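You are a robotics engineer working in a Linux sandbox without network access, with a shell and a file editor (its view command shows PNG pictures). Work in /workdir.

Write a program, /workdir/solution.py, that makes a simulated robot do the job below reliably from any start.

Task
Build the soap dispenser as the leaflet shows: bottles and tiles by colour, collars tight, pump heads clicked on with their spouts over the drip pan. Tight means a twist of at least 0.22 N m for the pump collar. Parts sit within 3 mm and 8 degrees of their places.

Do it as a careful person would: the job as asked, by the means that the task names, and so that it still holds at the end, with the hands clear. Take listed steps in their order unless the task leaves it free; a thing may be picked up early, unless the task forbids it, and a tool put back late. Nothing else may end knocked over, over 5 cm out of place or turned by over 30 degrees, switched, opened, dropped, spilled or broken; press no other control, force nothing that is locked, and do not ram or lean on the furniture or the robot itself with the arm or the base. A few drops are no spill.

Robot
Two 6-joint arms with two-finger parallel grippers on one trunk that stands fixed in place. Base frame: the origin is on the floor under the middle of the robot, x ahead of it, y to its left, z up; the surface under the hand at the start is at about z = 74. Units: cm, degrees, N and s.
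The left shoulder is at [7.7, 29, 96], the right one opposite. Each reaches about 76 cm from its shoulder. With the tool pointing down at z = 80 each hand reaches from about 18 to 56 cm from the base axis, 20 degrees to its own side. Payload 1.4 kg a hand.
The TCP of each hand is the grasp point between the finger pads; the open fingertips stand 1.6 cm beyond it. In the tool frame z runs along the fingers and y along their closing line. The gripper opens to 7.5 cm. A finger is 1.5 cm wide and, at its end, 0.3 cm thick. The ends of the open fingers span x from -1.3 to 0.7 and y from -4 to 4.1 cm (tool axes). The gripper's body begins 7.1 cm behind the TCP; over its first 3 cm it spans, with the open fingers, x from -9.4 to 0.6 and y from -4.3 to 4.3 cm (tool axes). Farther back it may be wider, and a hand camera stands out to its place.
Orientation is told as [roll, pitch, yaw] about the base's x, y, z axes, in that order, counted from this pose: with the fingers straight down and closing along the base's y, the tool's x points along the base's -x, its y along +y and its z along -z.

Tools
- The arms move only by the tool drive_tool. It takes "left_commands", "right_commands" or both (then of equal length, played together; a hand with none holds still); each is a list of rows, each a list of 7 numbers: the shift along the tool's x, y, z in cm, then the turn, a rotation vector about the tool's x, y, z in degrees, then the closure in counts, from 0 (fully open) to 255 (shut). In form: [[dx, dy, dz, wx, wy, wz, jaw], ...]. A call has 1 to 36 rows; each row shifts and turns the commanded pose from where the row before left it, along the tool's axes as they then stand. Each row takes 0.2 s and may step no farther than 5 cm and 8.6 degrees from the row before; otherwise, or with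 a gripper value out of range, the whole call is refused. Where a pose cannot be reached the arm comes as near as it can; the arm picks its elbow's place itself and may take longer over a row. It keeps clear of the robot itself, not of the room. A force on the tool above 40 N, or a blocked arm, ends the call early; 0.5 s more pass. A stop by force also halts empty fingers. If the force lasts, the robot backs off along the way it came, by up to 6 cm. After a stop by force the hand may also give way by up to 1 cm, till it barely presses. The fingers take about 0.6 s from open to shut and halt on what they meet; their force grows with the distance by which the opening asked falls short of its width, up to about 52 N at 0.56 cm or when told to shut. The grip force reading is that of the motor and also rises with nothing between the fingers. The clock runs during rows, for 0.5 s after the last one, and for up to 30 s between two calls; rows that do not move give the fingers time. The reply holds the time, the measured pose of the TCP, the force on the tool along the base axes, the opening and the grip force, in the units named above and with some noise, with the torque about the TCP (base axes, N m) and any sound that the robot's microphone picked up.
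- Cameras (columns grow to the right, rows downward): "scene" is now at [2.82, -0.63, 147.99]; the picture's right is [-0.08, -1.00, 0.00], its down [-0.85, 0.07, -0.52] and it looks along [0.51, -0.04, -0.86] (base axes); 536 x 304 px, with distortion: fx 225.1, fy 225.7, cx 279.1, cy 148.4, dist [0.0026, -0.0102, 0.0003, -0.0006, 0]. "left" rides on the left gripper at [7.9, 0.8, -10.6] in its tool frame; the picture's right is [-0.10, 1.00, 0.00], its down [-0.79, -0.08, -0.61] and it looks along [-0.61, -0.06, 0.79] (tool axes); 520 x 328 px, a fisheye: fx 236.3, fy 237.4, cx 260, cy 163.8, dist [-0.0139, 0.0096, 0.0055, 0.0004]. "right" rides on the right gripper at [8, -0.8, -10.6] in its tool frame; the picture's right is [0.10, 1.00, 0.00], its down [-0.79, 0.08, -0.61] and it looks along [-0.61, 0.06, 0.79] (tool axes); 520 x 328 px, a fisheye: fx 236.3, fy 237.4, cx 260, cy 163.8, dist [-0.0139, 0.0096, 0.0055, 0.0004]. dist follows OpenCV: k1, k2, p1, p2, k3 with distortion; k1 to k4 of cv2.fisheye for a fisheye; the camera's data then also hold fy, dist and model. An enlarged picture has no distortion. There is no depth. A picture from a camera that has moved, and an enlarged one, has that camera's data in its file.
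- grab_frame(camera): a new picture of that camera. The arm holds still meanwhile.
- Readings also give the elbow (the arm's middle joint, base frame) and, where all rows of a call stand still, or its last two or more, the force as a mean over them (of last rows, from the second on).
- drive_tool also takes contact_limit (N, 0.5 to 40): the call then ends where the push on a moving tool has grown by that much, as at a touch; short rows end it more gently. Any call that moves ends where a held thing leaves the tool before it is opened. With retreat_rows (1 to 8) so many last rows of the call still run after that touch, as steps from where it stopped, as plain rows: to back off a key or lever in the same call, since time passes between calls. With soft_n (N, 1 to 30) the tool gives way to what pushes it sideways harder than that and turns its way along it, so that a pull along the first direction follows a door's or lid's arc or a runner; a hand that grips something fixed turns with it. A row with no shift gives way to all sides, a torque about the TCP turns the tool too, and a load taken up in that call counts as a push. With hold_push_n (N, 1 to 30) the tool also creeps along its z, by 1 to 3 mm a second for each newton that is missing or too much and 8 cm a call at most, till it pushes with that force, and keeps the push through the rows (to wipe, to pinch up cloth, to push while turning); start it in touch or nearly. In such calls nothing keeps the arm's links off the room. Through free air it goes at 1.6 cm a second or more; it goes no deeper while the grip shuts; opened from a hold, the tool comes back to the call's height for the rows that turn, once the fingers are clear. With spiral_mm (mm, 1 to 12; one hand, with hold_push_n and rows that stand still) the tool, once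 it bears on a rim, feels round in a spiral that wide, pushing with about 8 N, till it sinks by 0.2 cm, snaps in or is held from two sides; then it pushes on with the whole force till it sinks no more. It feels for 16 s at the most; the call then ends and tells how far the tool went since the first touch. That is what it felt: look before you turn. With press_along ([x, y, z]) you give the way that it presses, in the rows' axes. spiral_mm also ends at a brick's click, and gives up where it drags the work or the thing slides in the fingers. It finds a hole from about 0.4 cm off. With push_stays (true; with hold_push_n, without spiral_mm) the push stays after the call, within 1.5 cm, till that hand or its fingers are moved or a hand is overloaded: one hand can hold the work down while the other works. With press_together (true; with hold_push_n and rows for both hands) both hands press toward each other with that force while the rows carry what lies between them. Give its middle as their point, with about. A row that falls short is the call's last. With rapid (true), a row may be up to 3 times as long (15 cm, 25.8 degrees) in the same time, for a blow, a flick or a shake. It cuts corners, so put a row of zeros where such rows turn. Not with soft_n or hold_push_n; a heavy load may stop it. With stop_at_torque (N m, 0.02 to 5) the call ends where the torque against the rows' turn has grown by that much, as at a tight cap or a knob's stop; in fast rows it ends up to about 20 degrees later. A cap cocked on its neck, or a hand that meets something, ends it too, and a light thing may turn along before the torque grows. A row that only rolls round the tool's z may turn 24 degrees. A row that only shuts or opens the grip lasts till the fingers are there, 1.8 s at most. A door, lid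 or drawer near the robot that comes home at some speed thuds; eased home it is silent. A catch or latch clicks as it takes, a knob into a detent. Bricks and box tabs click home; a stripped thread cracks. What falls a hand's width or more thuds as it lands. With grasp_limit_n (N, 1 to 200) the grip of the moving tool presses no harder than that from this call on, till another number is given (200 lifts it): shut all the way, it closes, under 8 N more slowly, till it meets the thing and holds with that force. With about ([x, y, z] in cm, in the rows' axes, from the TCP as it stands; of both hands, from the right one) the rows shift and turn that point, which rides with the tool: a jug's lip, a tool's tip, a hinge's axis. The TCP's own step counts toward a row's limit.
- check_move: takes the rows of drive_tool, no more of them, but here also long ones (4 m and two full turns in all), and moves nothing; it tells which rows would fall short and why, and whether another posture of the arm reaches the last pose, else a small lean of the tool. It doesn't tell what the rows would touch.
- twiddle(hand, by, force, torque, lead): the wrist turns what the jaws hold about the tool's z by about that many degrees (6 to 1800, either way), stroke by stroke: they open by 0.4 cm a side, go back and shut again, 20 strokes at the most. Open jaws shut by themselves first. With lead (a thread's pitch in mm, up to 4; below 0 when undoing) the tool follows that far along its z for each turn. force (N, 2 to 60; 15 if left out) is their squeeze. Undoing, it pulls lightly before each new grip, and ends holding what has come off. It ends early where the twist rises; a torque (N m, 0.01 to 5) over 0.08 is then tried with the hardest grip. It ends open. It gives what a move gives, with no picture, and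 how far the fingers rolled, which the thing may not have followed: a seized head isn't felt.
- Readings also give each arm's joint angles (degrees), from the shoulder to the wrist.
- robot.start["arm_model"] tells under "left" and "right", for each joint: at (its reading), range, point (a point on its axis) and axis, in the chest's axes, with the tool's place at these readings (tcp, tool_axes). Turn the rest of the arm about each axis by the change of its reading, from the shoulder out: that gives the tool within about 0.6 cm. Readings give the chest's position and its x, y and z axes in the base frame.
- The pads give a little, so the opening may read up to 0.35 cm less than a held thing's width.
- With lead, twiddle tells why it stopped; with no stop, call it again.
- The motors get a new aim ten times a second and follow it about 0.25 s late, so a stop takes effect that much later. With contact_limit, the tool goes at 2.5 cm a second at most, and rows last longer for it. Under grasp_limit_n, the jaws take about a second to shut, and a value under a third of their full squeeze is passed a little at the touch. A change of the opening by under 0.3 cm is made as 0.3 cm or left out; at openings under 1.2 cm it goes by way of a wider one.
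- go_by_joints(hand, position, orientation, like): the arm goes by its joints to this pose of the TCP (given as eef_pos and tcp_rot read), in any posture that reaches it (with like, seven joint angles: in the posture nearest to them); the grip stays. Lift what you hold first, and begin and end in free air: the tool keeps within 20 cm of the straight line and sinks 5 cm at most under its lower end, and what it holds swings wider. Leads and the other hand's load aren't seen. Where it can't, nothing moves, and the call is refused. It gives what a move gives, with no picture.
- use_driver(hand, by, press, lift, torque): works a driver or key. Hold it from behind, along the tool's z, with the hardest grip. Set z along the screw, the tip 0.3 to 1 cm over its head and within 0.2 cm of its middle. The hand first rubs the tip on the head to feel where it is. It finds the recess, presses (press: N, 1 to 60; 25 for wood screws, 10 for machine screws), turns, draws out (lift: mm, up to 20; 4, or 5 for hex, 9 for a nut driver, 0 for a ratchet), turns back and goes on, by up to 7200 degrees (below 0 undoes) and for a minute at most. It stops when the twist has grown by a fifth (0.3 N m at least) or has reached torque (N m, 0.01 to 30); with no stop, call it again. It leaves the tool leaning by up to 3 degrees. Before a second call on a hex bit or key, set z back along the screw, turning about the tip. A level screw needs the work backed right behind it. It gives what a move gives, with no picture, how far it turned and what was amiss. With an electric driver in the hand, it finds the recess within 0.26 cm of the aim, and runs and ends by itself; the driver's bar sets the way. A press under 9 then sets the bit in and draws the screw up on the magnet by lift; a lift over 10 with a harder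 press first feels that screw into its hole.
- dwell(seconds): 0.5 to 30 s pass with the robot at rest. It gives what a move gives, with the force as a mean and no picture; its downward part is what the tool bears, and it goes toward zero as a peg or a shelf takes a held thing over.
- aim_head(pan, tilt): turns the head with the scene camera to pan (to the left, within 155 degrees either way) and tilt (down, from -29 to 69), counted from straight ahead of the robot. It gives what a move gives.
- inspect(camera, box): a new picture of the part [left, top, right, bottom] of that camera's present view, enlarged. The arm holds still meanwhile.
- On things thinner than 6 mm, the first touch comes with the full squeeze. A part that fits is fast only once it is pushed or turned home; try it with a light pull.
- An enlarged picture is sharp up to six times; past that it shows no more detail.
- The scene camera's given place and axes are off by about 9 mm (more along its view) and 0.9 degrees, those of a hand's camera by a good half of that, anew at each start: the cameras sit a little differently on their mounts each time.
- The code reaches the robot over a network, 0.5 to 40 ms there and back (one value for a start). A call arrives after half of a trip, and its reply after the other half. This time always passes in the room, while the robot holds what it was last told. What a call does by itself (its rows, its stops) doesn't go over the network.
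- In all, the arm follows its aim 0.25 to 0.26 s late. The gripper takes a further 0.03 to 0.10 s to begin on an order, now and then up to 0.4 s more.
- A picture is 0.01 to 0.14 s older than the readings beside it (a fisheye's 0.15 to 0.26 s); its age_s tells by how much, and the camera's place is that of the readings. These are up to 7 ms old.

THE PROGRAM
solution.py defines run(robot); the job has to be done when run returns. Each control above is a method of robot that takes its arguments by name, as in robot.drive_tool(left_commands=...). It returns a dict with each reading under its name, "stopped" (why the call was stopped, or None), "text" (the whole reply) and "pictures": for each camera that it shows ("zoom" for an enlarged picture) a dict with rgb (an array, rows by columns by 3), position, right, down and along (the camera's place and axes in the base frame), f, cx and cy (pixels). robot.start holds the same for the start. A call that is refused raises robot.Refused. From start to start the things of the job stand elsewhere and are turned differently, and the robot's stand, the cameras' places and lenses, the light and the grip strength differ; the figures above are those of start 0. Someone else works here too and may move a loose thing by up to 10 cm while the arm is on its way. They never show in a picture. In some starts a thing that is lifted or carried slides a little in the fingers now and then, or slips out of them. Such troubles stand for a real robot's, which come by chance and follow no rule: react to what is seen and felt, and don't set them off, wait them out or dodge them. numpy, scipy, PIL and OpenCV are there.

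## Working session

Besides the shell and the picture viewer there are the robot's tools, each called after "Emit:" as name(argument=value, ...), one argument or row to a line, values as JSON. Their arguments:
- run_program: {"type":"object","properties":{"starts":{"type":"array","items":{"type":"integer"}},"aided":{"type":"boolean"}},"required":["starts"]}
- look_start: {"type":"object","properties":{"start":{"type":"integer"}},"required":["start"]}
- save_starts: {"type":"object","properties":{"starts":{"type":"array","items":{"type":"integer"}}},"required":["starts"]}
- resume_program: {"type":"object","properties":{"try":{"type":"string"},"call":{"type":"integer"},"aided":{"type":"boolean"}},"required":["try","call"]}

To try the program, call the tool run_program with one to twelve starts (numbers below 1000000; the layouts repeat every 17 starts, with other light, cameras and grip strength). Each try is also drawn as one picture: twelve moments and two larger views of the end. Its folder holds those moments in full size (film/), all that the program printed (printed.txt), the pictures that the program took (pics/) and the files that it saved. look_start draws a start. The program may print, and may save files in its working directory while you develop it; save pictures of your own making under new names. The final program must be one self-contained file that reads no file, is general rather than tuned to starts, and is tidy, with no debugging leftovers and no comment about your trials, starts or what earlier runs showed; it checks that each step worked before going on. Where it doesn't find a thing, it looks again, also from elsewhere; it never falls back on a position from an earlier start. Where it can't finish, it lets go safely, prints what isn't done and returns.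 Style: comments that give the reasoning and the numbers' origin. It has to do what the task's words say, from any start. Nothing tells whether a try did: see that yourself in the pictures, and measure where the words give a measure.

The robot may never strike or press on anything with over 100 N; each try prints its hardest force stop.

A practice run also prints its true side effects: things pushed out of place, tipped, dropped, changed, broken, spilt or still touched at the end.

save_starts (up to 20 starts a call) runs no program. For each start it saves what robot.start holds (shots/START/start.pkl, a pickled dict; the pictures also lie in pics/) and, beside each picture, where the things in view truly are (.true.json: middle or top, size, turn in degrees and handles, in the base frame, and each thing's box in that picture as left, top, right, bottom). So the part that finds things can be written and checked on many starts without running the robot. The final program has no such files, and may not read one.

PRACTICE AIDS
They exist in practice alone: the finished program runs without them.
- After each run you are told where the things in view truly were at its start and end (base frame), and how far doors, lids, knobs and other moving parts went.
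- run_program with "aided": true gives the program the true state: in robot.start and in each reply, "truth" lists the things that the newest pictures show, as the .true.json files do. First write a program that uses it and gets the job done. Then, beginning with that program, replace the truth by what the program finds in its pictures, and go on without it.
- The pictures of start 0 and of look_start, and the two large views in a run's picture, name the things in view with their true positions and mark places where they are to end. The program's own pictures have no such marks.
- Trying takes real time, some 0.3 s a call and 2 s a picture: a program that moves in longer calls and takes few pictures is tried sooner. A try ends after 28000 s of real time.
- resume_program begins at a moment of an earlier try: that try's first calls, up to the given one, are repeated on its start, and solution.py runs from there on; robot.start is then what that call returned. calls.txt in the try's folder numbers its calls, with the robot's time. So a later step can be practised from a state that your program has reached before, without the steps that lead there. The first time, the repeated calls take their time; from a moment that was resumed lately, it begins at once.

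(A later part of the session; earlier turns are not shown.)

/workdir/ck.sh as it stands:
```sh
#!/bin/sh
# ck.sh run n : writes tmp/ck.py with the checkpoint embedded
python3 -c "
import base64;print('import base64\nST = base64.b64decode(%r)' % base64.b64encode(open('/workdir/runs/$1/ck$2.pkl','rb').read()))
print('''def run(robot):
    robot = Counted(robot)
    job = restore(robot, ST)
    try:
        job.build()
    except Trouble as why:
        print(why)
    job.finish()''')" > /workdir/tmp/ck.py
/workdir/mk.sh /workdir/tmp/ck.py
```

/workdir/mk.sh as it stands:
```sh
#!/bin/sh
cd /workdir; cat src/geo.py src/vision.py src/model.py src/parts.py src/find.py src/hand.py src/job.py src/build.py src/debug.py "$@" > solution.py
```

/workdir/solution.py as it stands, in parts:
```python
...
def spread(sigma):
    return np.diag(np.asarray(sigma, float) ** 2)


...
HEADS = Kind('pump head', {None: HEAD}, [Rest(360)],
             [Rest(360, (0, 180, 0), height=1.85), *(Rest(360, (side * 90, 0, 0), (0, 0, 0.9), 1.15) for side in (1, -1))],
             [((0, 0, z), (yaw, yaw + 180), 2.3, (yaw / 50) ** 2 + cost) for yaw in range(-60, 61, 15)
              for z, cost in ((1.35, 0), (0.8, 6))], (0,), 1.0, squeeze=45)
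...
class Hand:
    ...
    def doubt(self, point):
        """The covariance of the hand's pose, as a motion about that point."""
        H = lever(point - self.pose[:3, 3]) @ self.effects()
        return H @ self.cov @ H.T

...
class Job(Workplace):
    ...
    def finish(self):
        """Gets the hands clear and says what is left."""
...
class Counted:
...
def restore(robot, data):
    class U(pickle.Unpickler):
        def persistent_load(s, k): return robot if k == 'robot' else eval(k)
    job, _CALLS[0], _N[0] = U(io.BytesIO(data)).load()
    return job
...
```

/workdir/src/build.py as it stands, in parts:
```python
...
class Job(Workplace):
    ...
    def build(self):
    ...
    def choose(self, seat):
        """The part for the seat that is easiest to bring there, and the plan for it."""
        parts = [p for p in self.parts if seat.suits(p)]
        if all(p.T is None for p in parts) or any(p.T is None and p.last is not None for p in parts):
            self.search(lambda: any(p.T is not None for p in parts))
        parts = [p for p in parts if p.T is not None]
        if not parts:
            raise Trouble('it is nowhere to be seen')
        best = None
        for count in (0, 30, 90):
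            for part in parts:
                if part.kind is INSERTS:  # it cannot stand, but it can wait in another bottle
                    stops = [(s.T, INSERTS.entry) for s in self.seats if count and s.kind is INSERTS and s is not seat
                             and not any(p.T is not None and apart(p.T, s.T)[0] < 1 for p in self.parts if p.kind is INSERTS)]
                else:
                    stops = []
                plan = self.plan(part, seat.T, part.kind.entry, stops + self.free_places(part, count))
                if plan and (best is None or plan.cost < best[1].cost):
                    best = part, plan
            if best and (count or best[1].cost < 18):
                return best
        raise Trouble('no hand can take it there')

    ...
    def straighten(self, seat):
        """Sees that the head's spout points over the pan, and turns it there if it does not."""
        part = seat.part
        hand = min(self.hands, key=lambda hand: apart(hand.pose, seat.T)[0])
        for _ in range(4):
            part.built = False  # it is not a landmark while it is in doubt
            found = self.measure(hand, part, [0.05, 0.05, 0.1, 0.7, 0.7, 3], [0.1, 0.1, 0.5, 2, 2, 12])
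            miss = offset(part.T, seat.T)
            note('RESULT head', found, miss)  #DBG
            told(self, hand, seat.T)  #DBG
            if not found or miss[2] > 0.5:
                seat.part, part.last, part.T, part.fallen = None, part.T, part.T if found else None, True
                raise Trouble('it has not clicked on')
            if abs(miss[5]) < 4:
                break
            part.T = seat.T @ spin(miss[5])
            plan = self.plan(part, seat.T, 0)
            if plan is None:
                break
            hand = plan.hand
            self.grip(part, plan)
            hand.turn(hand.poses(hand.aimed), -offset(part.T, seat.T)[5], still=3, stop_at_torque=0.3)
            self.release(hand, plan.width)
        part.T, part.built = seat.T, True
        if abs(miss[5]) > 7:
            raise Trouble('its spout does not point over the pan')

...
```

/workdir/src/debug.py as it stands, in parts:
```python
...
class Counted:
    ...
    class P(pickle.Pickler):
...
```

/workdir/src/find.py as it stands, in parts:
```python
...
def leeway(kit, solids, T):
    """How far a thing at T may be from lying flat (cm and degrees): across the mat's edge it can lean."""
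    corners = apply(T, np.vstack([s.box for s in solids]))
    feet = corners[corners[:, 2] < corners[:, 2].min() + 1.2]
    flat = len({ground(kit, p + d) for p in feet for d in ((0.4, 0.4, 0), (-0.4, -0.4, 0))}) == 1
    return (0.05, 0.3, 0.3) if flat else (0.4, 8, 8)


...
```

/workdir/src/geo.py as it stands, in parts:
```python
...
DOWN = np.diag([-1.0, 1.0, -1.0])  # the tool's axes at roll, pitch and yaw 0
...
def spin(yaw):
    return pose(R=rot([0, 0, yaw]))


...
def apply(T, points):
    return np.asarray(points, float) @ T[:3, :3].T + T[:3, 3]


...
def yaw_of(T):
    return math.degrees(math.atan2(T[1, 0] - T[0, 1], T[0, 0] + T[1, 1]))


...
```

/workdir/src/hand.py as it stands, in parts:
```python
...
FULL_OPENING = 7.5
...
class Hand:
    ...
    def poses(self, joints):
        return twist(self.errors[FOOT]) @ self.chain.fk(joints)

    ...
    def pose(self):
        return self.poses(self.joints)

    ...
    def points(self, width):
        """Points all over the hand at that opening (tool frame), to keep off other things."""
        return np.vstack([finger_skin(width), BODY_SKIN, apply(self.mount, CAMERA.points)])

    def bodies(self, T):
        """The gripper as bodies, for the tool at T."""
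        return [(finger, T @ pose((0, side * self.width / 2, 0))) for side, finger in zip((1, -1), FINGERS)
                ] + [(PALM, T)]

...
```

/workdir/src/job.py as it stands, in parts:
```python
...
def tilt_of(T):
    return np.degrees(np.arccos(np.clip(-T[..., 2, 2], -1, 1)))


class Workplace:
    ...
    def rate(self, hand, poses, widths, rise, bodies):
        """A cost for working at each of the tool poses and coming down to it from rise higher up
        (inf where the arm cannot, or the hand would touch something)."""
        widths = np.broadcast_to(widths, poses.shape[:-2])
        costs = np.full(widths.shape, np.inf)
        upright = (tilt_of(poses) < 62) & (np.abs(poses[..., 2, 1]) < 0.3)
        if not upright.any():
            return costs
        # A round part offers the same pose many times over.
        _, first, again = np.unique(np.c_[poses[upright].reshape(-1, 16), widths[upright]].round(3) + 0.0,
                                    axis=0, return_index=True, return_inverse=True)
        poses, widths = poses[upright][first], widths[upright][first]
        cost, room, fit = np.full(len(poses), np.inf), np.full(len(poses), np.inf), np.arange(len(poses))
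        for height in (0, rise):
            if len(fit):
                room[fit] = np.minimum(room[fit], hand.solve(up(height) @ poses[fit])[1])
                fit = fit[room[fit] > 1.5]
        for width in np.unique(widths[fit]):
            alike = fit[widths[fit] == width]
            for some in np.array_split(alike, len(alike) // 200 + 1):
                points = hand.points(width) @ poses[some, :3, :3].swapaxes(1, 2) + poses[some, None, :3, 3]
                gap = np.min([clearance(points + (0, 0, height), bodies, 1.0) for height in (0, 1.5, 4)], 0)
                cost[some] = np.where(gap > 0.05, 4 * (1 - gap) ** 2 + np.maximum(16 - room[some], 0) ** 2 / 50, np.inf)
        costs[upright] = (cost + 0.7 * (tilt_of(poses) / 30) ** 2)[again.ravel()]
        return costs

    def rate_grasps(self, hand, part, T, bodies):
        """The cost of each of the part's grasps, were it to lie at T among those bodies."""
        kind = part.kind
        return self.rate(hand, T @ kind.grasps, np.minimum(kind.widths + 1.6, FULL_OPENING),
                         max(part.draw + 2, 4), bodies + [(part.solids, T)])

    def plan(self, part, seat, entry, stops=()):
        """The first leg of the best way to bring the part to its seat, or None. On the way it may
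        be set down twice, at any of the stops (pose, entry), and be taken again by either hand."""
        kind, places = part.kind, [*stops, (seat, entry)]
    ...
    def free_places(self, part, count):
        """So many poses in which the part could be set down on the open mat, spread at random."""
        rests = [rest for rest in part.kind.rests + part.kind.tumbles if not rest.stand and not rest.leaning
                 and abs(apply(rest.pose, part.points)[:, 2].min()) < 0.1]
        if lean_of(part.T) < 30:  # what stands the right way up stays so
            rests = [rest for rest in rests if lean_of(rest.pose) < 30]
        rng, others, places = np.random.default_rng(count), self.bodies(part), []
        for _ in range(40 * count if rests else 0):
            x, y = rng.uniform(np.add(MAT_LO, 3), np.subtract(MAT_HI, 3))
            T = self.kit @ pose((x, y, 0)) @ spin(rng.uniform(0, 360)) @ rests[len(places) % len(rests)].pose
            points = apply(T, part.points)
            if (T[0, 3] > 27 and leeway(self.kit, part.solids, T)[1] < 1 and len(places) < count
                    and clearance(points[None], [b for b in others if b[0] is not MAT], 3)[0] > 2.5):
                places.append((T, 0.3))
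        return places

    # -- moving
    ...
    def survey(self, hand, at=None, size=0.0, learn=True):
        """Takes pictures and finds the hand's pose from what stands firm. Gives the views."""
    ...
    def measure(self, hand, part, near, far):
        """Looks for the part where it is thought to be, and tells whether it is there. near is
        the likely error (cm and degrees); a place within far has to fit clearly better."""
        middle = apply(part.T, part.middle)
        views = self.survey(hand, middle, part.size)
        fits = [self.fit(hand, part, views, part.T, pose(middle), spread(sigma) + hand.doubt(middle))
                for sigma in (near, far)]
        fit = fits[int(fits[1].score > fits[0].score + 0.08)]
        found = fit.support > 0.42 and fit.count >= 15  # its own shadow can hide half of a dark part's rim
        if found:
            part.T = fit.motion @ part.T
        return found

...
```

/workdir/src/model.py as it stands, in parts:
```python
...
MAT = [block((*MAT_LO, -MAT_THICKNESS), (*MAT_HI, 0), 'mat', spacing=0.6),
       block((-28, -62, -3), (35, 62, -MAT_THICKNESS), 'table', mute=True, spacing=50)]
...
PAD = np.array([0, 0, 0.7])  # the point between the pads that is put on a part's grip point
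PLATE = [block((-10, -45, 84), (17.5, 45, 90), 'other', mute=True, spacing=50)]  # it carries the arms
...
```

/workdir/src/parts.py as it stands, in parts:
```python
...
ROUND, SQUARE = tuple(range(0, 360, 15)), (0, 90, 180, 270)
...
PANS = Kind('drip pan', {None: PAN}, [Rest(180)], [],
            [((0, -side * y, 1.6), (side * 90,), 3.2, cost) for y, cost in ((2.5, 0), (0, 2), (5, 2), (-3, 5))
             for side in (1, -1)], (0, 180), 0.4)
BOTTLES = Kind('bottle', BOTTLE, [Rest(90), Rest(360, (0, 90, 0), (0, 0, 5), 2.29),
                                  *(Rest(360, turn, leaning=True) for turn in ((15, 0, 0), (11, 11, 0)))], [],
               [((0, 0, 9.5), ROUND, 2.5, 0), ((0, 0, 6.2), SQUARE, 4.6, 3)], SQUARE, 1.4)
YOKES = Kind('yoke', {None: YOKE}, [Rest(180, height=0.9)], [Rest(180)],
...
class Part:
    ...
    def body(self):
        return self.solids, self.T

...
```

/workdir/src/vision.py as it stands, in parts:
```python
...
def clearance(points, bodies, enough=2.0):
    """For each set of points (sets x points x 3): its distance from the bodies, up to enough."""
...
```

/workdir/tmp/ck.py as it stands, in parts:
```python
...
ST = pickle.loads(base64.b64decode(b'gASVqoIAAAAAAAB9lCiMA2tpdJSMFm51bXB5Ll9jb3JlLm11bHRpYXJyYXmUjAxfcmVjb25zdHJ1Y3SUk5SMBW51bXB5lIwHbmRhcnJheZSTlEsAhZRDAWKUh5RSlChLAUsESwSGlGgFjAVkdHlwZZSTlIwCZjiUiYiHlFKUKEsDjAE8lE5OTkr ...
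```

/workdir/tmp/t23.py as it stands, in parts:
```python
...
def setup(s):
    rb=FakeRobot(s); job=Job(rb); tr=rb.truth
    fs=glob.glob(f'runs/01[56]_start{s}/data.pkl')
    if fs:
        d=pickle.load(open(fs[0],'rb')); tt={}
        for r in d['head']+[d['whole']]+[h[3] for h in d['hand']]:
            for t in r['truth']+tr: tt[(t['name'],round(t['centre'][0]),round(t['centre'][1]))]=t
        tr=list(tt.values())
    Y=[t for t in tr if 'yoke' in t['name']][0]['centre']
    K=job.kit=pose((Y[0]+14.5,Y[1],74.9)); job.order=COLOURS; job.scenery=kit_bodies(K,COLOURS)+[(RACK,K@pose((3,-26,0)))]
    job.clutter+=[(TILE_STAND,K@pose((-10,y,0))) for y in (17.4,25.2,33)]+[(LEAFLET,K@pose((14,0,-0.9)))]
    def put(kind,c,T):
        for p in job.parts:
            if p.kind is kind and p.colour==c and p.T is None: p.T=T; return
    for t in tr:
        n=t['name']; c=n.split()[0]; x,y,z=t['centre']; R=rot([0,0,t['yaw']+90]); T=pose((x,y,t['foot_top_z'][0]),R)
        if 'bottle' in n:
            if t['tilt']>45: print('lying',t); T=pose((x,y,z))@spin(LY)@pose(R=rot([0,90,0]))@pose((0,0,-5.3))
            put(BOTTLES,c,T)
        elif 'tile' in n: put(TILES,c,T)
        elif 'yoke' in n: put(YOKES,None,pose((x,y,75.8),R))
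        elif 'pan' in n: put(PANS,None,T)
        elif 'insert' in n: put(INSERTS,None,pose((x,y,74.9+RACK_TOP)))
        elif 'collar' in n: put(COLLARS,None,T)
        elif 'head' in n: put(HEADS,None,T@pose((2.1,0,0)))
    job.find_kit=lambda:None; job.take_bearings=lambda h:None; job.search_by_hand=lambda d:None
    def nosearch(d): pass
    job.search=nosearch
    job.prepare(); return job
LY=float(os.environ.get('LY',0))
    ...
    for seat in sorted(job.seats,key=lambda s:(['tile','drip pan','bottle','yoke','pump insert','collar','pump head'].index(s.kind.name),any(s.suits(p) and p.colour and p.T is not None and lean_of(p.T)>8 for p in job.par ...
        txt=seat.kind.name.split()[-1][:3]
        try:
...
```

```bash
cd /workdir && cat > tmp/t24.py <<'EOF'
__name__='x'; exec(open('tmp/t23.py').read())
job=setup(10)
p=[p for p in job.parts if p.kind is PANS][0]; print(p.T, yaw_of(p.T))
seat=[s for s in job.seats if s.kind is PANS][0]
for h in job.hands:
    for name,T,B in (('all',p.T,job.bodies(p)),('none',p.T,[]),('mat',p.T,[(MAT,job.kit)]),('noplate',p.T,[b for b in job.bodies(p) if b[0] is not PLATE]),('seat',seat.T,job.bodies(p))):
        c=job.rate_grasps(h,p,T,B); k=c.argmin(); P=T@PANS.grasps
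        print(h.name,name,np.isfinite(c).sum(),[(apply(PANS.grasps[k],PAD)[1].round(1),round(float(tilt_of(P[k]))),round(yaw_of(P[k]@pose(R=DOWN))),round(float(c[k]),1)) for k in np.argsort(c)[:4] if np.isfinite(c[k])])
EOF
python3 tmp/t24.py; for s in 1 12 14; do python3 -c "
import json
print([t for t in json.load(open('shots/$s/pics/000_scene.true.json'))['things'] if 'bottle' in t['name'] and t['tilt']>5])"; done
```

```text
[[ 1.   -0.09  0.   23.1 ]
 [ 0.09  1.    0.   20.  ]
 [ 0.    0.    1.   74.9 ]
 [ 0.    0.    0.    1.  ]] 5.0
left all 9 [(np.float64(-3.0), 15, -85, 0.7), (np.float64(0.0), 15, -85, 1.1), (np.float64(-3.0), 30, -85, 1.5), (np.float64(0.0), 30, -85, 1.5)]
left none 13 [(np.float64(-3.0), 15, -85, 0.3), (np.float64(0.0), 15, -85, 0.7), (np.float64(-3.0), 30, -85, 0.9), (np.float64(0.0), 30, -85, 0.9)]
left mat 9 [(np.float64(-3.0), 15, -85, 0.7), (np.float64(0.0), 15, -85, 1.1), (np.float64(-3.0), 30, -85, 1.5), (np.float64(0.0), 30, -85, 1.5)]
left noplate 9 [(np.float64(-3.0), 15, -85, 0.7), (np.float64(0.0), 15, -85, 1.1), (np.float64(-3.0), 30, -85, 1.5), (np.float64(0.0), 30, -85, 1.5)]
left seat 6 [(np.float64(-3.0), 28, -90, 3.2), (np.float64(-3.0), 20, -90, 3.2), (np.float64(-3.0), 48, -90, 3.8), (np.float64(-3.0), 35, -90, 3.8)]
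right all 1 [(np.float64(-5.0), 0, 95, 2.5)]
right none 1 [(np.float64(-5.0), 0, 95, 1.7)]
right mat 1 [(np.float64(-5.0), 0, 95, 1.8)]
right noplate 1 [(np.float64(-5.0), 0, 95, 1.8)]
right seat 7 [(np.float64(3.0), 28, 90, 3.2), (np.float64(3.0), 20, 90, 3.2), (np.float64(-3.0), 30, -90, 3.4), (np.float64(3.0), 48, 90, 3.8)]
[{'name': 'orange refill bottle', 'centre': [68.6, 22.6, 76.3], 'size': [4.6, 4.6, 10.6], 'yaw': 90.0, 'tilt': 90, 'foot_top_z': [74.0, 78.6]}]
[{'name': 'orange refill bottle', 'centre': [56.5, 15.0, 76.3], 'size': [4.6, 4.6, 10.6], 'yaw': 74.0, 'tilt': 90, 'foot_top_z': [74.0, 78.6], 'box': [194, 103, 201, 111]}]
[{'name': 'green refill bottle', 'centre': [66.8, 32.0, 76.3], 'size': [4.6, 4.6, 10.6], 'yaw': -152.0, 'tilt': 90, 'foot_top_z': [74.0, 78.6]}]
```

```bash
cd /workdir && python3 - <<'EOF'
j=open('src/job.py').read()
j=j.replace("""            points = apply(T, part.points)
            if (T[0, 3] > 27 and leeway(self.kit, part.solids, T)[1] < 1 and len(places) < count
                    and clearance(points[None], [b for b in others if b[0] is not MAT], 3)[0] > 2.5):
                places.append((T, 0.3))
        return places
""","""            # The robot's own plate would hide a thing that lay nearer than 24 cm from its head camera.
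            if (T[0, 3] > 24 and leeway(self.kit, part.solids, T)[1] < 1
                    and clearance(apply(T, part.points)[None], others)[0] > 1.6):
                places.append((T, 0.3))
            if len(places) == count:
                break
        return places
""")
j=j.replace("rng, others, places = np.random.default_rng(count), self.bodies(part), []","others = [body for body in self.bodies(part) if body[0] is not MAT]\n        rng, places = np.random.default_rng(count), []")
open('src/job.py','w').write(j)
b=open('src/build.py').read()
b=b.replace("for count in (0, 30, 90):","for count in (0, 30, 90, 250):")
open('src/build.py','w').write(b)
t=open('tmp/t23.py').read()
t=t.replace("print('lying',t); T=pose((x,y,z))@spin(LY)@","T=pose((x,y,z))@spin(t['yaw']+LY)@")
open('tmp/t23.py','w').write(t)
EOF
(python3 tmp/t23.py 10 1 12 14 > tmp/o1.txt 2>&1 &  LY=90 python3 tmp/t23.py 1 12 14 > tmp/o2.txt 2>&1; wait; cat tmp/o1.txt tmp/o2.txt | cut -c1-230)
```

```text
10 44 3s | til r48/48:17 | til l10/10:7 | til r20/20:13 | pan l15/15:13 r10/10:6 | bot l20/20:4 | bot r20/20:4 | bot l35/35:6 | yok r10/10:3 | ins r20/20:6 | ins r20/20:6 | ins r20/20:6 | col r10/10:4(5s) [r10 120] | col r0/0:4 [r
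1 129 4s | til l28/28:5 | til l28/28:5 | til l35/35:7 | pan l10/10:6 | bot l28/28:5 | bot l35/35:6 | bot !!no hand  | yok r28/28:4 | ins r42/42:8 | ins r35/35:7 | ins r28/28:5 | col r35/35:6(4s) [l42 120] | col r42/42:7 [r35 120] 
12 25 3s | til l0/0:14 | til l10/10:6 | til r20/20:13 | pan r10/10:6 | bot l20/20:4 | bot r20/20:4 | bot l33/60:8 | yok r10/10:3 | ins r20/20:6 | ins r20/20:6 | ins r20/20:6 | col r10/10:4(5s) [r10 120] | col r0/0:4 [r10 120] | co
14 73 4s | til l28/28:5 | til l20/20:5 | til l28/28:5 | pan l0/0:5 | bot l28/28:5 | bot l35/35:6 | bot l45/45:7 | yok l35/35:5 | ins r48/48:9 | ins r35/35:7 | ins r28/28:7 | col l28/28:6(4s) [l35 120] | col r28/28:6 [l35 100] | co
1 30 4s | til l28/28:5 | til l28/28:5 | til l35/35:7 | pan l10/10:6 | bot l28/28:5 | bot l35/35:6 | bot l45/45:11(8s) r28/28:5 | yok r28/28:4 | ins r42/42:8 | ins r35/35:7 | ins r28/28:6 | col r35/35:6(4s) [l42 120] | col r42/42:7
12 37 3s | til l0/0:14 | til l10/10:6 | til r20/20:13 | pan r10/10:6 | bot l20/20:4 | bot r20/20:4 | bot l45/45:10(11s) r0/0:3 | yok r10/10:3 | ins r20/20:6 | ins r20/20:6 | ins r20/20:6 | col r10/10:4(5s) [r10 120] | col r0/0:4 [
14 83 4s | til l28/28:5 | til l20/20:5 | til l28/28:5 | pan l0/0:5 | bot l28/28:5 | bot l35/35:6 | bot l47/47:15(9s) l42/48:7 | yok l35/35:5 | ins r48/48:9 | ins r35/35:7 | ins r28/28:7 | col l28/28:6(4s) [l35 120] | col r28/28:6 
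```

```bash
cd /workdir && python3 - <<'EOF'
j=open('src/job.py').read()
j=j.replace("upright = (tilt_of(poses) < 62) & (np.abs(poses[..., 2, 1]) < 0.3)","upright = tilt_of(poses) < 62")
j=j.replace("costs[upright] = (cost + 0.7 * (tilt_of(poses) / 30) ** 2)[again.ravel()]","costs[upright] = (cost + 0.7 * (tilt_of(poses) / 30) ** 2 + 10 * poses[:, 2, 1] ** 2)[again.ravel()]")
j=j.replace('''        kind = part.kind
        return self.rate(hand, T @ kind.grasps, np.minimum(kind.widths + 1.6, FULL_OPENING),
                         max(part.draw + 2, 4), bodies + [(part.solids, T)])
''','''        kind = part.kind
        cost = self.rate(hand, T @ kind.grasps, np.minimum(kind.widths + 1.6, FULL_OPENING),
                         max(part.draw + 2, 4), bodies + [(part.solids, T)])
        if kind is BOTTLES:  # it is heavy enough to swivel between the pads if taken beside its middle
            cost += np.linalg.norm(((T @ kind.grasps @ [*PAD, 1])[:, :3] - apply(T, (0, 0, 4.4)))[:, :2], axis=1)
        return cost
''')
open('src/job.py','w').write(j)
p=open('src/parts.py').read()
p=p.replace("((0, 0, 6.2), SQUARE, 4.6, 3)]","((0, 0, 6.2), SQUARE, 4.6, 3), ((0, 0, 4.6), SQUARE, 4.6, 4)]")
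open('src/parts.py','w').write(p)
t=open('tmp/t23.py').read()
t=t.replace("        txt=seat.kind.name","        if os.environ.get('ONLY') and os.environ['ONLY'] not in seat.name: continue\n        txt=seat.kind.name")
open('tmp/t23.py','w').write(t)
EOF
export ONLY=bottle; (LY=-90 python3 tmp/t23.py 1 12 14 > tmp/o1.txt 2>&1 &  LY=0 python3 tmp/t23.py 1 12 14 > tmp/o2.txt 2>&1; wait; cat tmp/o1.txt tmp/o2.txt | cut -c1-230)
```

```text
1 27 4s | bot l28/28:5 | bot l35/35:6 | bot l45/45:20(10s) l0/0:14(10s) l36/54:12
12 20 3s | bot l20/20:4 | bot r20/20:4 | bot l30/30:16(13s) l33/60:14
14 6 4s | bot l28/28:5 | bot l35/35:6 | bot l33/60:14
1 17 4s | bot l28/28:5 | bot l35/35:6 | bot l52/45:22(10s) l42/42:7
12 6 3s | bot l20/20:4 | bot r20/20:4 | bot l33/60:14
14 6 4s | bot l28/28:5 | bot l35/35:6 | bot l45/45:11
```

```bash
cd /workdir && ./ck.sh 018_start2 707 && cat >> solution.py <<'EOF'
def run(robot):
    robot = Counted(robot)
    job = restore(robot, ST)
    for h in job.hands: h.heard = ''
    seat = [s for s in job.seats if s.kind is HEADS][0]
    try:
        job.straighten(seat)
        job.build()
    except Trouble as why:
        print(why)
    job.finish()
EOF
```

```text
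(no output)
```

Emit:
resume_program(
  try="018_start2",
  call=707,
  aided=true,
)

```text
start 2: the program ran to its end; ended at 1126 s after 84 calls; force stops 0; side effects: none; picture: runs/019_start2/film.png
truly, at the start (base frame, cm): green refill bottle middle [52.0, 28.8, 80.2], turned -80.0 degrees; green name tile middle [37.5, 17.4, 76.4], turned -90.0 degrees; pump insert middle [50.5, -20.5, 82.1], turned -90.0 degrees; pink refill bottle middle [50.1, 16.1, 80.2], turned -141.0 degrees; pink name tile middle [37.5, 33.0, 76.4], turned -90.0 degrees; pump insert middle [50.5, -26.0, 82.1], turned -90.0 degrees; orange refill bottle middle [51.5, 36.3, 80.2], turned 43.0 degrees; orange name tile middle [37.5, 25.2, 76.4], turned -90.0 degrees; pump insert middle [50.5, -31.5, 82.1], turned -90.0 degrees; black yoke middle [33.0, 0.0, 76.2], turned -90.0 degrees; steel drip pan middle [26.6, 19.3, 75.6], turned 98.0 degrees; pump collar middle [45.3, -20.3, 75.9], turned -92.0 degrees; pump head middle [25.8, -12.3, 75.8], turned -84.0 degrees; pump collar middle [38.8, -29.0, 75.9], turned -101.0 degrees; pump head middle [31.5, -24.2, 75.8], turned -105.0 degrees; pump collar middle [37.4, -36.9, 75.9], turned 75.0 degrees
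truly, at the end (base frame, cm): green refill bottle middle [47.6, 6.6, 81.8], turned 0.0 degrees; green name tile middle [43.7, 6.6, 78.0], turned -90.0 degrees; pump insert middle [47.5, 6.6, 83.7], turned -151.0 degrees; pink refill bottle middle [47.6, -0.1, 81.8], turned 180.0 degrees; pink name tile middle [43.7, 0.0, 78.0], turned -90.0 degrees; pump insert middle [47.6, -6.6, 83.7], turned -62.0 degrees; orange refill bottle middle [47.5, -6.6, 81.8], turned 89.0 degrees; orange name tile middle [43.7, -6.6, 78.0], turned -90.0 degrees; pump insert middle [47.5, -0.1, 83.7], turned -23.0 degrees; black yoke middle [47.6, -0.1, 84.9], turned -90.0 degrees; steel drip pan middle [40.4, 0.0, 77.2], turned 90.0 degrees; pump collar middle [47.5, -6.6, 86.6], turned -104.0 degrees; pump head middle [45.5, 7.0, 90.2], turned -100.0 degrees; pump collar middle [47.6, -0.1, 86.6], turned -96.0 degrees; pump head middle [45.4, -0.1, 90.1], turned -90.0 degrees; pump collar middle [47.6, 6.6, 86.6], turned 56.0 degrees
The dispenser is built.
```

```bash
cd /workdir && grep -vE "guess|   >|travel|place_head|locate" runs/019_start2/say.txt | sed "s/ \+/ /g" | cut -c1-190 | head -40; ls runs/019_start2/*.jpg | head -4
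```

```text
0 fit pump head [ 0.02 0.01 0.01 0.02 -0.26 -1.87] [0.02 0.04 0.04 0.67 0.55 0.74] sup 0.77 score 0.51 83 [f364]
0 fit pump head [ 0.06 0.24 -0.09 -0.66 -2.05 -8.84] [0.02 0.05 0.06 1.34 0.95 0.81] sup 0.9 score 0.53 95 [f365]
0 RESULT head True [ 0.02 -0.05 0.02 0.02 -0.26 -1.87] 
0 TRUTH [('pump collar', [47.6, 6.6, 86.6], 56.0, 0), ('pump head', [45.4, 7.0, 90.2], -100.0, 1)] 
0 CHECKPOINT 710 pink pump head cpu 2.74 
0 ===== pink pump head left final True tilts 35.0 35.0 cost 7.18 [48.08 -0.38 89.1 ] 
1019 fit pump head [ 0.02 -0.18 -0.05 0.03 0.08 0.88] [0.04 0.04 0.04 0.3 0.29 0.34] sup 0.76 score 0.35 92 [f367]
1019 fit pump head [ 0.02 -0.18 -0.05 0.03 0.08 0.88] [0.04 0.04 0.04 0.3 0.29 0.34] sup 0.77 score 0.35 94 [f368]
1019 pick miss [0.04 0.13 4.27] 0.88 
1021 fit pump head [-0.01 0.04 0.03 -0.01 -0.04 0.08] [0.05 0.05 0.03 0.12 0.14 0.33] sup 0.72 score 0.35 94 [f370]
1021 fit pump head [ 0.02 0.01 0.02 -0.06 -0.18 0.19] [0.06 0.06 0.03 0.3 0.26 0.36] sup 0.71 score 0.38 89 [f371]
1021 pick miss [-0. 0.06 -0.03] 0.37 
1029 fit pump head [-0.15 -0. -0.15 -0.26 0.05 -0.54] [0.03 0.02 0.04 0.34 0.25 0.34] sup 1.0 score 0.61 104 [f373]
1029 fit pump head [-0.13 0.01 -0.19 -0.14 0.08 -0.63] [0.05 0.02 0.07 0.61 0.41 0.58] sup 1.0 score 0.71 103 [f374]
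1031 fit pump head [-0.16 -0.01 -0.14 -0.27 0.04 -0.56] [0.03 0.02 0.05 0.35 0.25 0.35] sup 0.93 score 0.55 98 [f376]
1031 fit pump head [-0.14 0. -0.18 -0.06 -0. -0.66] [0.05 0.02 0.08 0.64 0.4 0.61] sup 0.93 score 0.66 102 [f377]
1031 align [-0.05 -0.12 0. -0.19 -0.03 -0.11] 
1033 fit pump head [-0.16 -0. -0.14 -0.27 0.05 -0.57] [0.03 0.02 0.05 0.35 0.25 0.35] sup 0.97 score 0.56 103 [f379]
1033 fit pump head [-0.13 0. -0.18 -0.07 0.02 -0.67] [0.05 0.02 0.07 0.62 0.41 0.61] sup 0.97 score 0.66 104 [f380]
1033 align [ 0.02 0.01 0.06 -0.07 -0.04 0.1 ] 
1033 TRUTH [('pump head', [45.5, 0.0, 91.5], -90.0, 0), ('pump head', [45.4, 7.0, 90.2], -100.0, 1)] 
1036 click 9.98 0.23 False 
1037 click 11.03 0.06 False 
1038 click 12.21 -0.11 True 
1042 fit pump head [-0.02 -0.05 0.09 -0.01 -0.02 -1.81] [0.04 0.03 0.03 0.65 0.55 0.53] sup 0.76 score 0.47 77 [f382]
1042 fit pump head [-0.1 -0.09 0.03 -0.74 -2.5 0.35] [0.05 0.04 0.05 1.22 0.38 0.45] sup 0.83 score 0.62 91 [f383]
1042 RESULT head True [-0.06 -0.09 0.12 -0.74 -2.5 0.35] 
1042 TRUTH [('pump collar', [47.6, -0.1, 86.6], -96.0, 0), ('pump head', [45.4, -0.1, 90.1], -90.0, 3)] 
1042 CHECKPOINT 737 orange pump head cpu 6.34 
1042 ===== orange pump head right final False tilts 15.01 15.0 cost 11.96 [ 34.08 -12.79 74.9 ] 
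1069 fit pump head [-0.01 -0.02 -0.01 0. -0.04 0.43] [0.04 0.02 0.09 0.34 0.33 0.27] sup 0.62 score 0.2 82 [f385]
1069 fit pump head [-0.01 -0.02 -0.01 0. -0.04 0.44] [0.04 0.02 0.09 0.34 0.33 0.27] sup 0.61 score 0.2 81 [f386]
1069 pick miss [-0.02 0.33 3.98] 1.04 
1071 fit pump head [-0.05 0.03 -0.03 0.02 -0.02 -0.16] [0.04 0.03 0.07 0.22 0.2 0.33] sup 0.45 score 0.19 62 [f388]
1071 fit pump head [-0.05 0.03 -0.02 0.02 -0.03 -0.14] [0.04 0.03 0.07 0.36 0.34 0.34] sup 0.45 score 0.18 63 [f389]
1071 pick miss [-0.01 0.07 -0.03] 0.32 
1079 fit pump head [ 0. -0.01 0.01 -0.27 0.02 1.03] [0.04 0.01 0.05 0.39 0.51 0.33] sup 0.73 score 0.34 70 [f391]
1079 fit pump head [-0.11 0. 0.14 -0.26 -0.95 1.35] [0.17 0.02 0.22 0.96 1.19 0.42] sup 0.75 score 0.35 71 [f392]
1081 fit pump head [ 0. -0. 0.01 -0.28 0.05 1.05] [0.05 0.02 0.05 0.39 0.51 0.34] sup 0.65 score 0.26 62 [f394]
1081 fit pump head [-0.13 0.01 0.14 -0.3 -1.16 1.4 ] [0.21 0.03 0.26 0.97 1.31 0.43] sup 0.7 score 0.29 64 [f395]
runs/019_start2/f363.jpg
runs/019_start2/f364.jpg
runs/019_start2/f365.jpg
runs/019_start2/f366.jpg
```

```bash
cd /workdir && python3 - <<'EOF'
j=open('src/job.py').read()
j=j.replace('''        middle = apply(part.T, part.middle)
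        views = self.survey(hand, middle, part.size)
        fits = [self.fit(hand, part, views, part.T, pose(middle), spread(sigma) + hand.doubt(middle))
                for sigma in (near, far)]
        fit = fits[int(fits[1].score > fits[0].score + 0.08)]
''','''        views = self.survey(hand, apply(part.T, part.middle), part.size)
        pivot = apply(part.T, (0, 0, part.middle[2]))
        near, far = (self.fit(hand, part, views, part.T, pose(pivot), spread(sigma) + hand.doubt(pivot))
                     for sigma in (near, far))
        fit = far if far.score + far.support > near.score + near.support + 0.1 else near
''')
open('src/job.py','w').write(j)
b=open('src/build.py').read()
b=b.replace("[0.05, 0.05, 0.1, 0.7, 0.7, 3], [0.1, 0.1, 0.5, 2, 2, 12]","[0.06, 0.06, 0.1, 1.2, 1.2, 8], [0.1, 0.1, 0.5, 2, 2, 15]")
open('src/build.py','w').write(b)
EOF
./ck.sh 018_start2 707 && cat >> solution.py <<'EOF'
def run(robot):
    robot = Counted(robot)
    job = restore(robot, ST)
    for h in job.hands: h.heard = ''
    seat = [s for s in job.seats if s.kind is HEADS][0]
    job.straighten(seat)
EOF
```

```text
(no output)
```

Emit:
resume_program(
  try="018_start2",
  call=707,
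  aided=true,
)

```text
start 2: the program ran to its end; ended at 1028 s after 19 calls; force stops 0; side effects: none; picture: runs/020_start2/film.png
truly, at the start (base frame, cm): green refill bottle middle [52.0, 28.8, 80.2], turned -80.0 degrees; green name tile middle [37.5, 17.4, 76.4], turned -90.0 degrees; pump insert middle [50.5, -20.5, 82.1], turned -90.0 degrees; pink refill bottle middle [50.1, 16.1, 80.2], turned -141.0 degrees; pink name tile middle [37.5, 33.0, 76.4], turned -90.0 degrees; pump insert middle [50.5, -26.0, 82.1], turned -90.0 degrees; orange refill bottle middle [51.5, 36.3, 80.2], turned 43.0 degrees; orange name tile middle [37.5, 25.2, 76.4], turned -90.0 degrees; pump insert middle [50.5, -31.5, 82.1], turned -90.0 degrees; black yoke middle [33.0, 0.0, 76.2], turned -90.0 degrees; steel drip pan middle [26.6, 19.3, 75.6], turned 98.0 degrees; pump collar middle [45.3, -20.3, 75.9], turned -92.0 degrees; pump head middle [25.8, -12.3, 75.8], turned -84.0 degrees; pump collar middle [38.8, -29.0, 75.9], turned -101.0 degrees; pump head middle [31.5, -24.2, 75.8], turned -105.0 degrees; pump collar middle [37.4, -36.9, 75.9], turned 75.0 degrees
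truly, at the end (base frame, cm): green refill bottle middle [47.5, 6.6, 81.8], turned 1.0 degrees; green name tile middle [43.7, 6.6, 78.0], turned -90.0 degrees; pump insert middle [47.5, 6.7, 83.7], turned -149.0 degrees; pink refill bottle middle [47.5, 0.0, 81.8], turned 180.0 degrees; pink name tile middle [43.7, 0.0, 78.0], turned -90.0 degrees; pump insert middle [47.6, -6.6, 83.7], turned -62.0 degrees; orange refill bottle middle [47.5, -6.6, 81.8], turned 89.0 degrees; orange name tile middle [43.7, -6.6, 78.0], turned -90.0 degrees; pump insert middle [47.5, -0.1, 83.7], turned -23.0 degrees; black yoke middle [47.6, -0.1, 84.9], turned -90.0 degrees; steel drip pan middle [40.4, 0.0, 77.2], turned 90.0 degrees; pump collar middle [47.5, -6.6, 86.6], turned -104.0 degrees; pump head middle [45.4, 6.7, 90.2], turned -91.0 degrees; pump collar middle [47.5, 0.0, 86.6], turned -97.0 degrees; pump head middle [31.5, -24.2, 75.8], turned -105.0 degrees; pump collar middle [47.5, 6.6, 86.6], turned 58.0 degrees
```

```bash
cd /workdir && grep -vE "guess|travel|place_head|locate" runs/020_start2/say.txt | sed "s/ \+/ /g" | cut -c1-220 | head -50
```

```text
0 fit pump head [ -0. -0.01 0.07 -0.09 -0.84 -10.03] [0.02 0.03 0.04 0.96 0.77 0.69] sup 0.93 score 0.6 96 [f364]
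0 fit pump head [-0.01 0. 0.08 -0.29 -1.05 -9.86] [0.02 0.03 0.04 1.27 0.93 0.83] sup 0.93 score 0.63 95 [f365]
0 RESULT head True [ 0.01 -0.01 0.07 -0.09 -0.84 -10.03] 
0 TRUTH [('pump collar', [47.6, 6.6, 86.6], 56.0, 0), ('pump head', [45.4, 7.0, 90.2], -100.0, 1)] 
1017 > l 13 [47.83 6.32 95.07] lag [-0.03 0.05 -0.03] [ 0.21 0.48 -0.21] F [ 6.32 -3.62 1.98] M [ 0.01 0.04 -0.04] w 3.87 0.0 
1017 fit pump head [ 0.08 -0.01 0.02 -0.03 0. -0.08] [0.04 0.01 0.04 0.29 0.28 0.21] sup 0.94 score 0.58 113 [f367]
1017 fit pump head [ 0.08 -0.01 0.02 -0.03 0. -0.08] [0.04 0.01 0.04 0.29 0.28 0.22] sup 0.94 score 0.58 113 [f368]
1017 pick miss [-0.12 0.24 3.97] 0.61 
1019 > l 7 [47.94 6.2 91.21] lag [0. 0.02 0.1 ] [ 0.23 -0.14 0.08] F [ 0.98 -1.2 1.97] M [0.04 0.02 0.03] w 3.87 0.0 
1019 fit pump head [ 0.02 0.03 0.04 -0. -0. 0.06] [0.06 0.01 0.04 0.12 0.12 0.18] sup 0.84 score 0.49 110 [f370]
1019 fit pump head [ 0.06 0.02 0.02 -0.01 -0.01 0.09] [0.06 0.01 0.04 0.29 0.3 0.18] sup 0.82 score 0.5 109 [f371]
1019 pick miss [-0.12 -0.17 0.1 ] 0.41 
1021 > l 6 [47.92 6.28 91.21] lag [-0.08 -0.03 0.05] [0.24 0.02 0.17] F [ 3.29 -2.38 1.16] M [-0.03 0.02 0.01] w 3.87 0.0 
1021 fit pump head [-0.02 0. 0.02 -0. -0. -0.06] [0.06 0.01 0.04 0.12 0.12 0.17] sup 0.81 score 0.48 110 [f373]
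1021 fit pump head [-0.02 0. 0.01 -0.02 -0.03 -0.05] [0.06 0.01 0.04 0.29 0.29 0.18] sup 0.82 score 0.48 112 [f374]
1021 pick miss [-0.08 -0.02 -0. ] 0.33 
1023 > l 2 [47.91 6.21 91.14] lag [-0.04 -0.07 0.03] [-0.01 0.19 -0.13] F [-0.55 0.3 0.1 ] M [ 0.01 -0.01 -0.01] w 2.21 41.2 {'grasp_limit_n': 45} 
1025 > l 5 [47.91 6.15 91.15] lag [-0.06 -0.09 0.03] [-0.17 0.4 -0.8 ] F [ 0.98 -0.34 0.5 ] M [-0.01 0.02 -0.05] w 2.21 40.8 {'stop_at_torque': 0.3} 
1026 > l 2 [47.89 6.19 91.05] lag [-0.07 -0.02 -0.07] [-0.18 0.3 -0.7 ] F [ 3.59 -1.94 0.32] M [-0.02 0.02 -0.07] w 3.09 0.0 
1028 > l 6 [47.97 6.1 95.14] lag [-0.01 -0.13 0.03] [-0.39 -0.09 -0.47] F [-6.31 4.06 -2.98] M [-0.03 0.05 -0.09] w 3.09 0.0 
1028 fit pump head [-0.04 -0. -0.05 -0.12 0.21 9.54] [0.04 0.01 0.04 0.7 0.91 0.22] sup 0.97 score 0.61 113 [f376]
1028 fit pump head [-0.07 -0. -0.03 -0.3 -0.49 9.6 ] [0.05 0.01 0.05 0.76 0.73 0.22] sup 0.93 score 0.61 117 [f377]
1028 RESULT head True [ 0.04 0.01 0.03 -0.17 0.19 -0.57] 
1028 TRUTH [('pump collar', [47.5, 6.6, 86.6], 58.0, 0), ('pump head', [45.4, 6.7, 90.2], -91.0, 1)] 
```

```bash
cd /workdir && ./mk.sh && python3 -c "import solution" && cat > tmp/chk.py <<'EOF'
import sys,glob,os
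print(os.listdir(sys.argv[1])[:0], [f for f in os.listdir(sys.argv[1]) if not f.startswith(('f','ck'))])
EOF
python3 tmp/chk.py runs/020_start2; cat runs/020_start2/printed.txt | head -5; tail -3 runs/020_start2/calls.txt
```

```text
[] ['say.txt', 'calls.txt', 'solution.py', 'printed.txt', 'pics']
724 1028.0 s grab_frame
725 1028.0 s inspect
726 1028.4 s grab_frame
```

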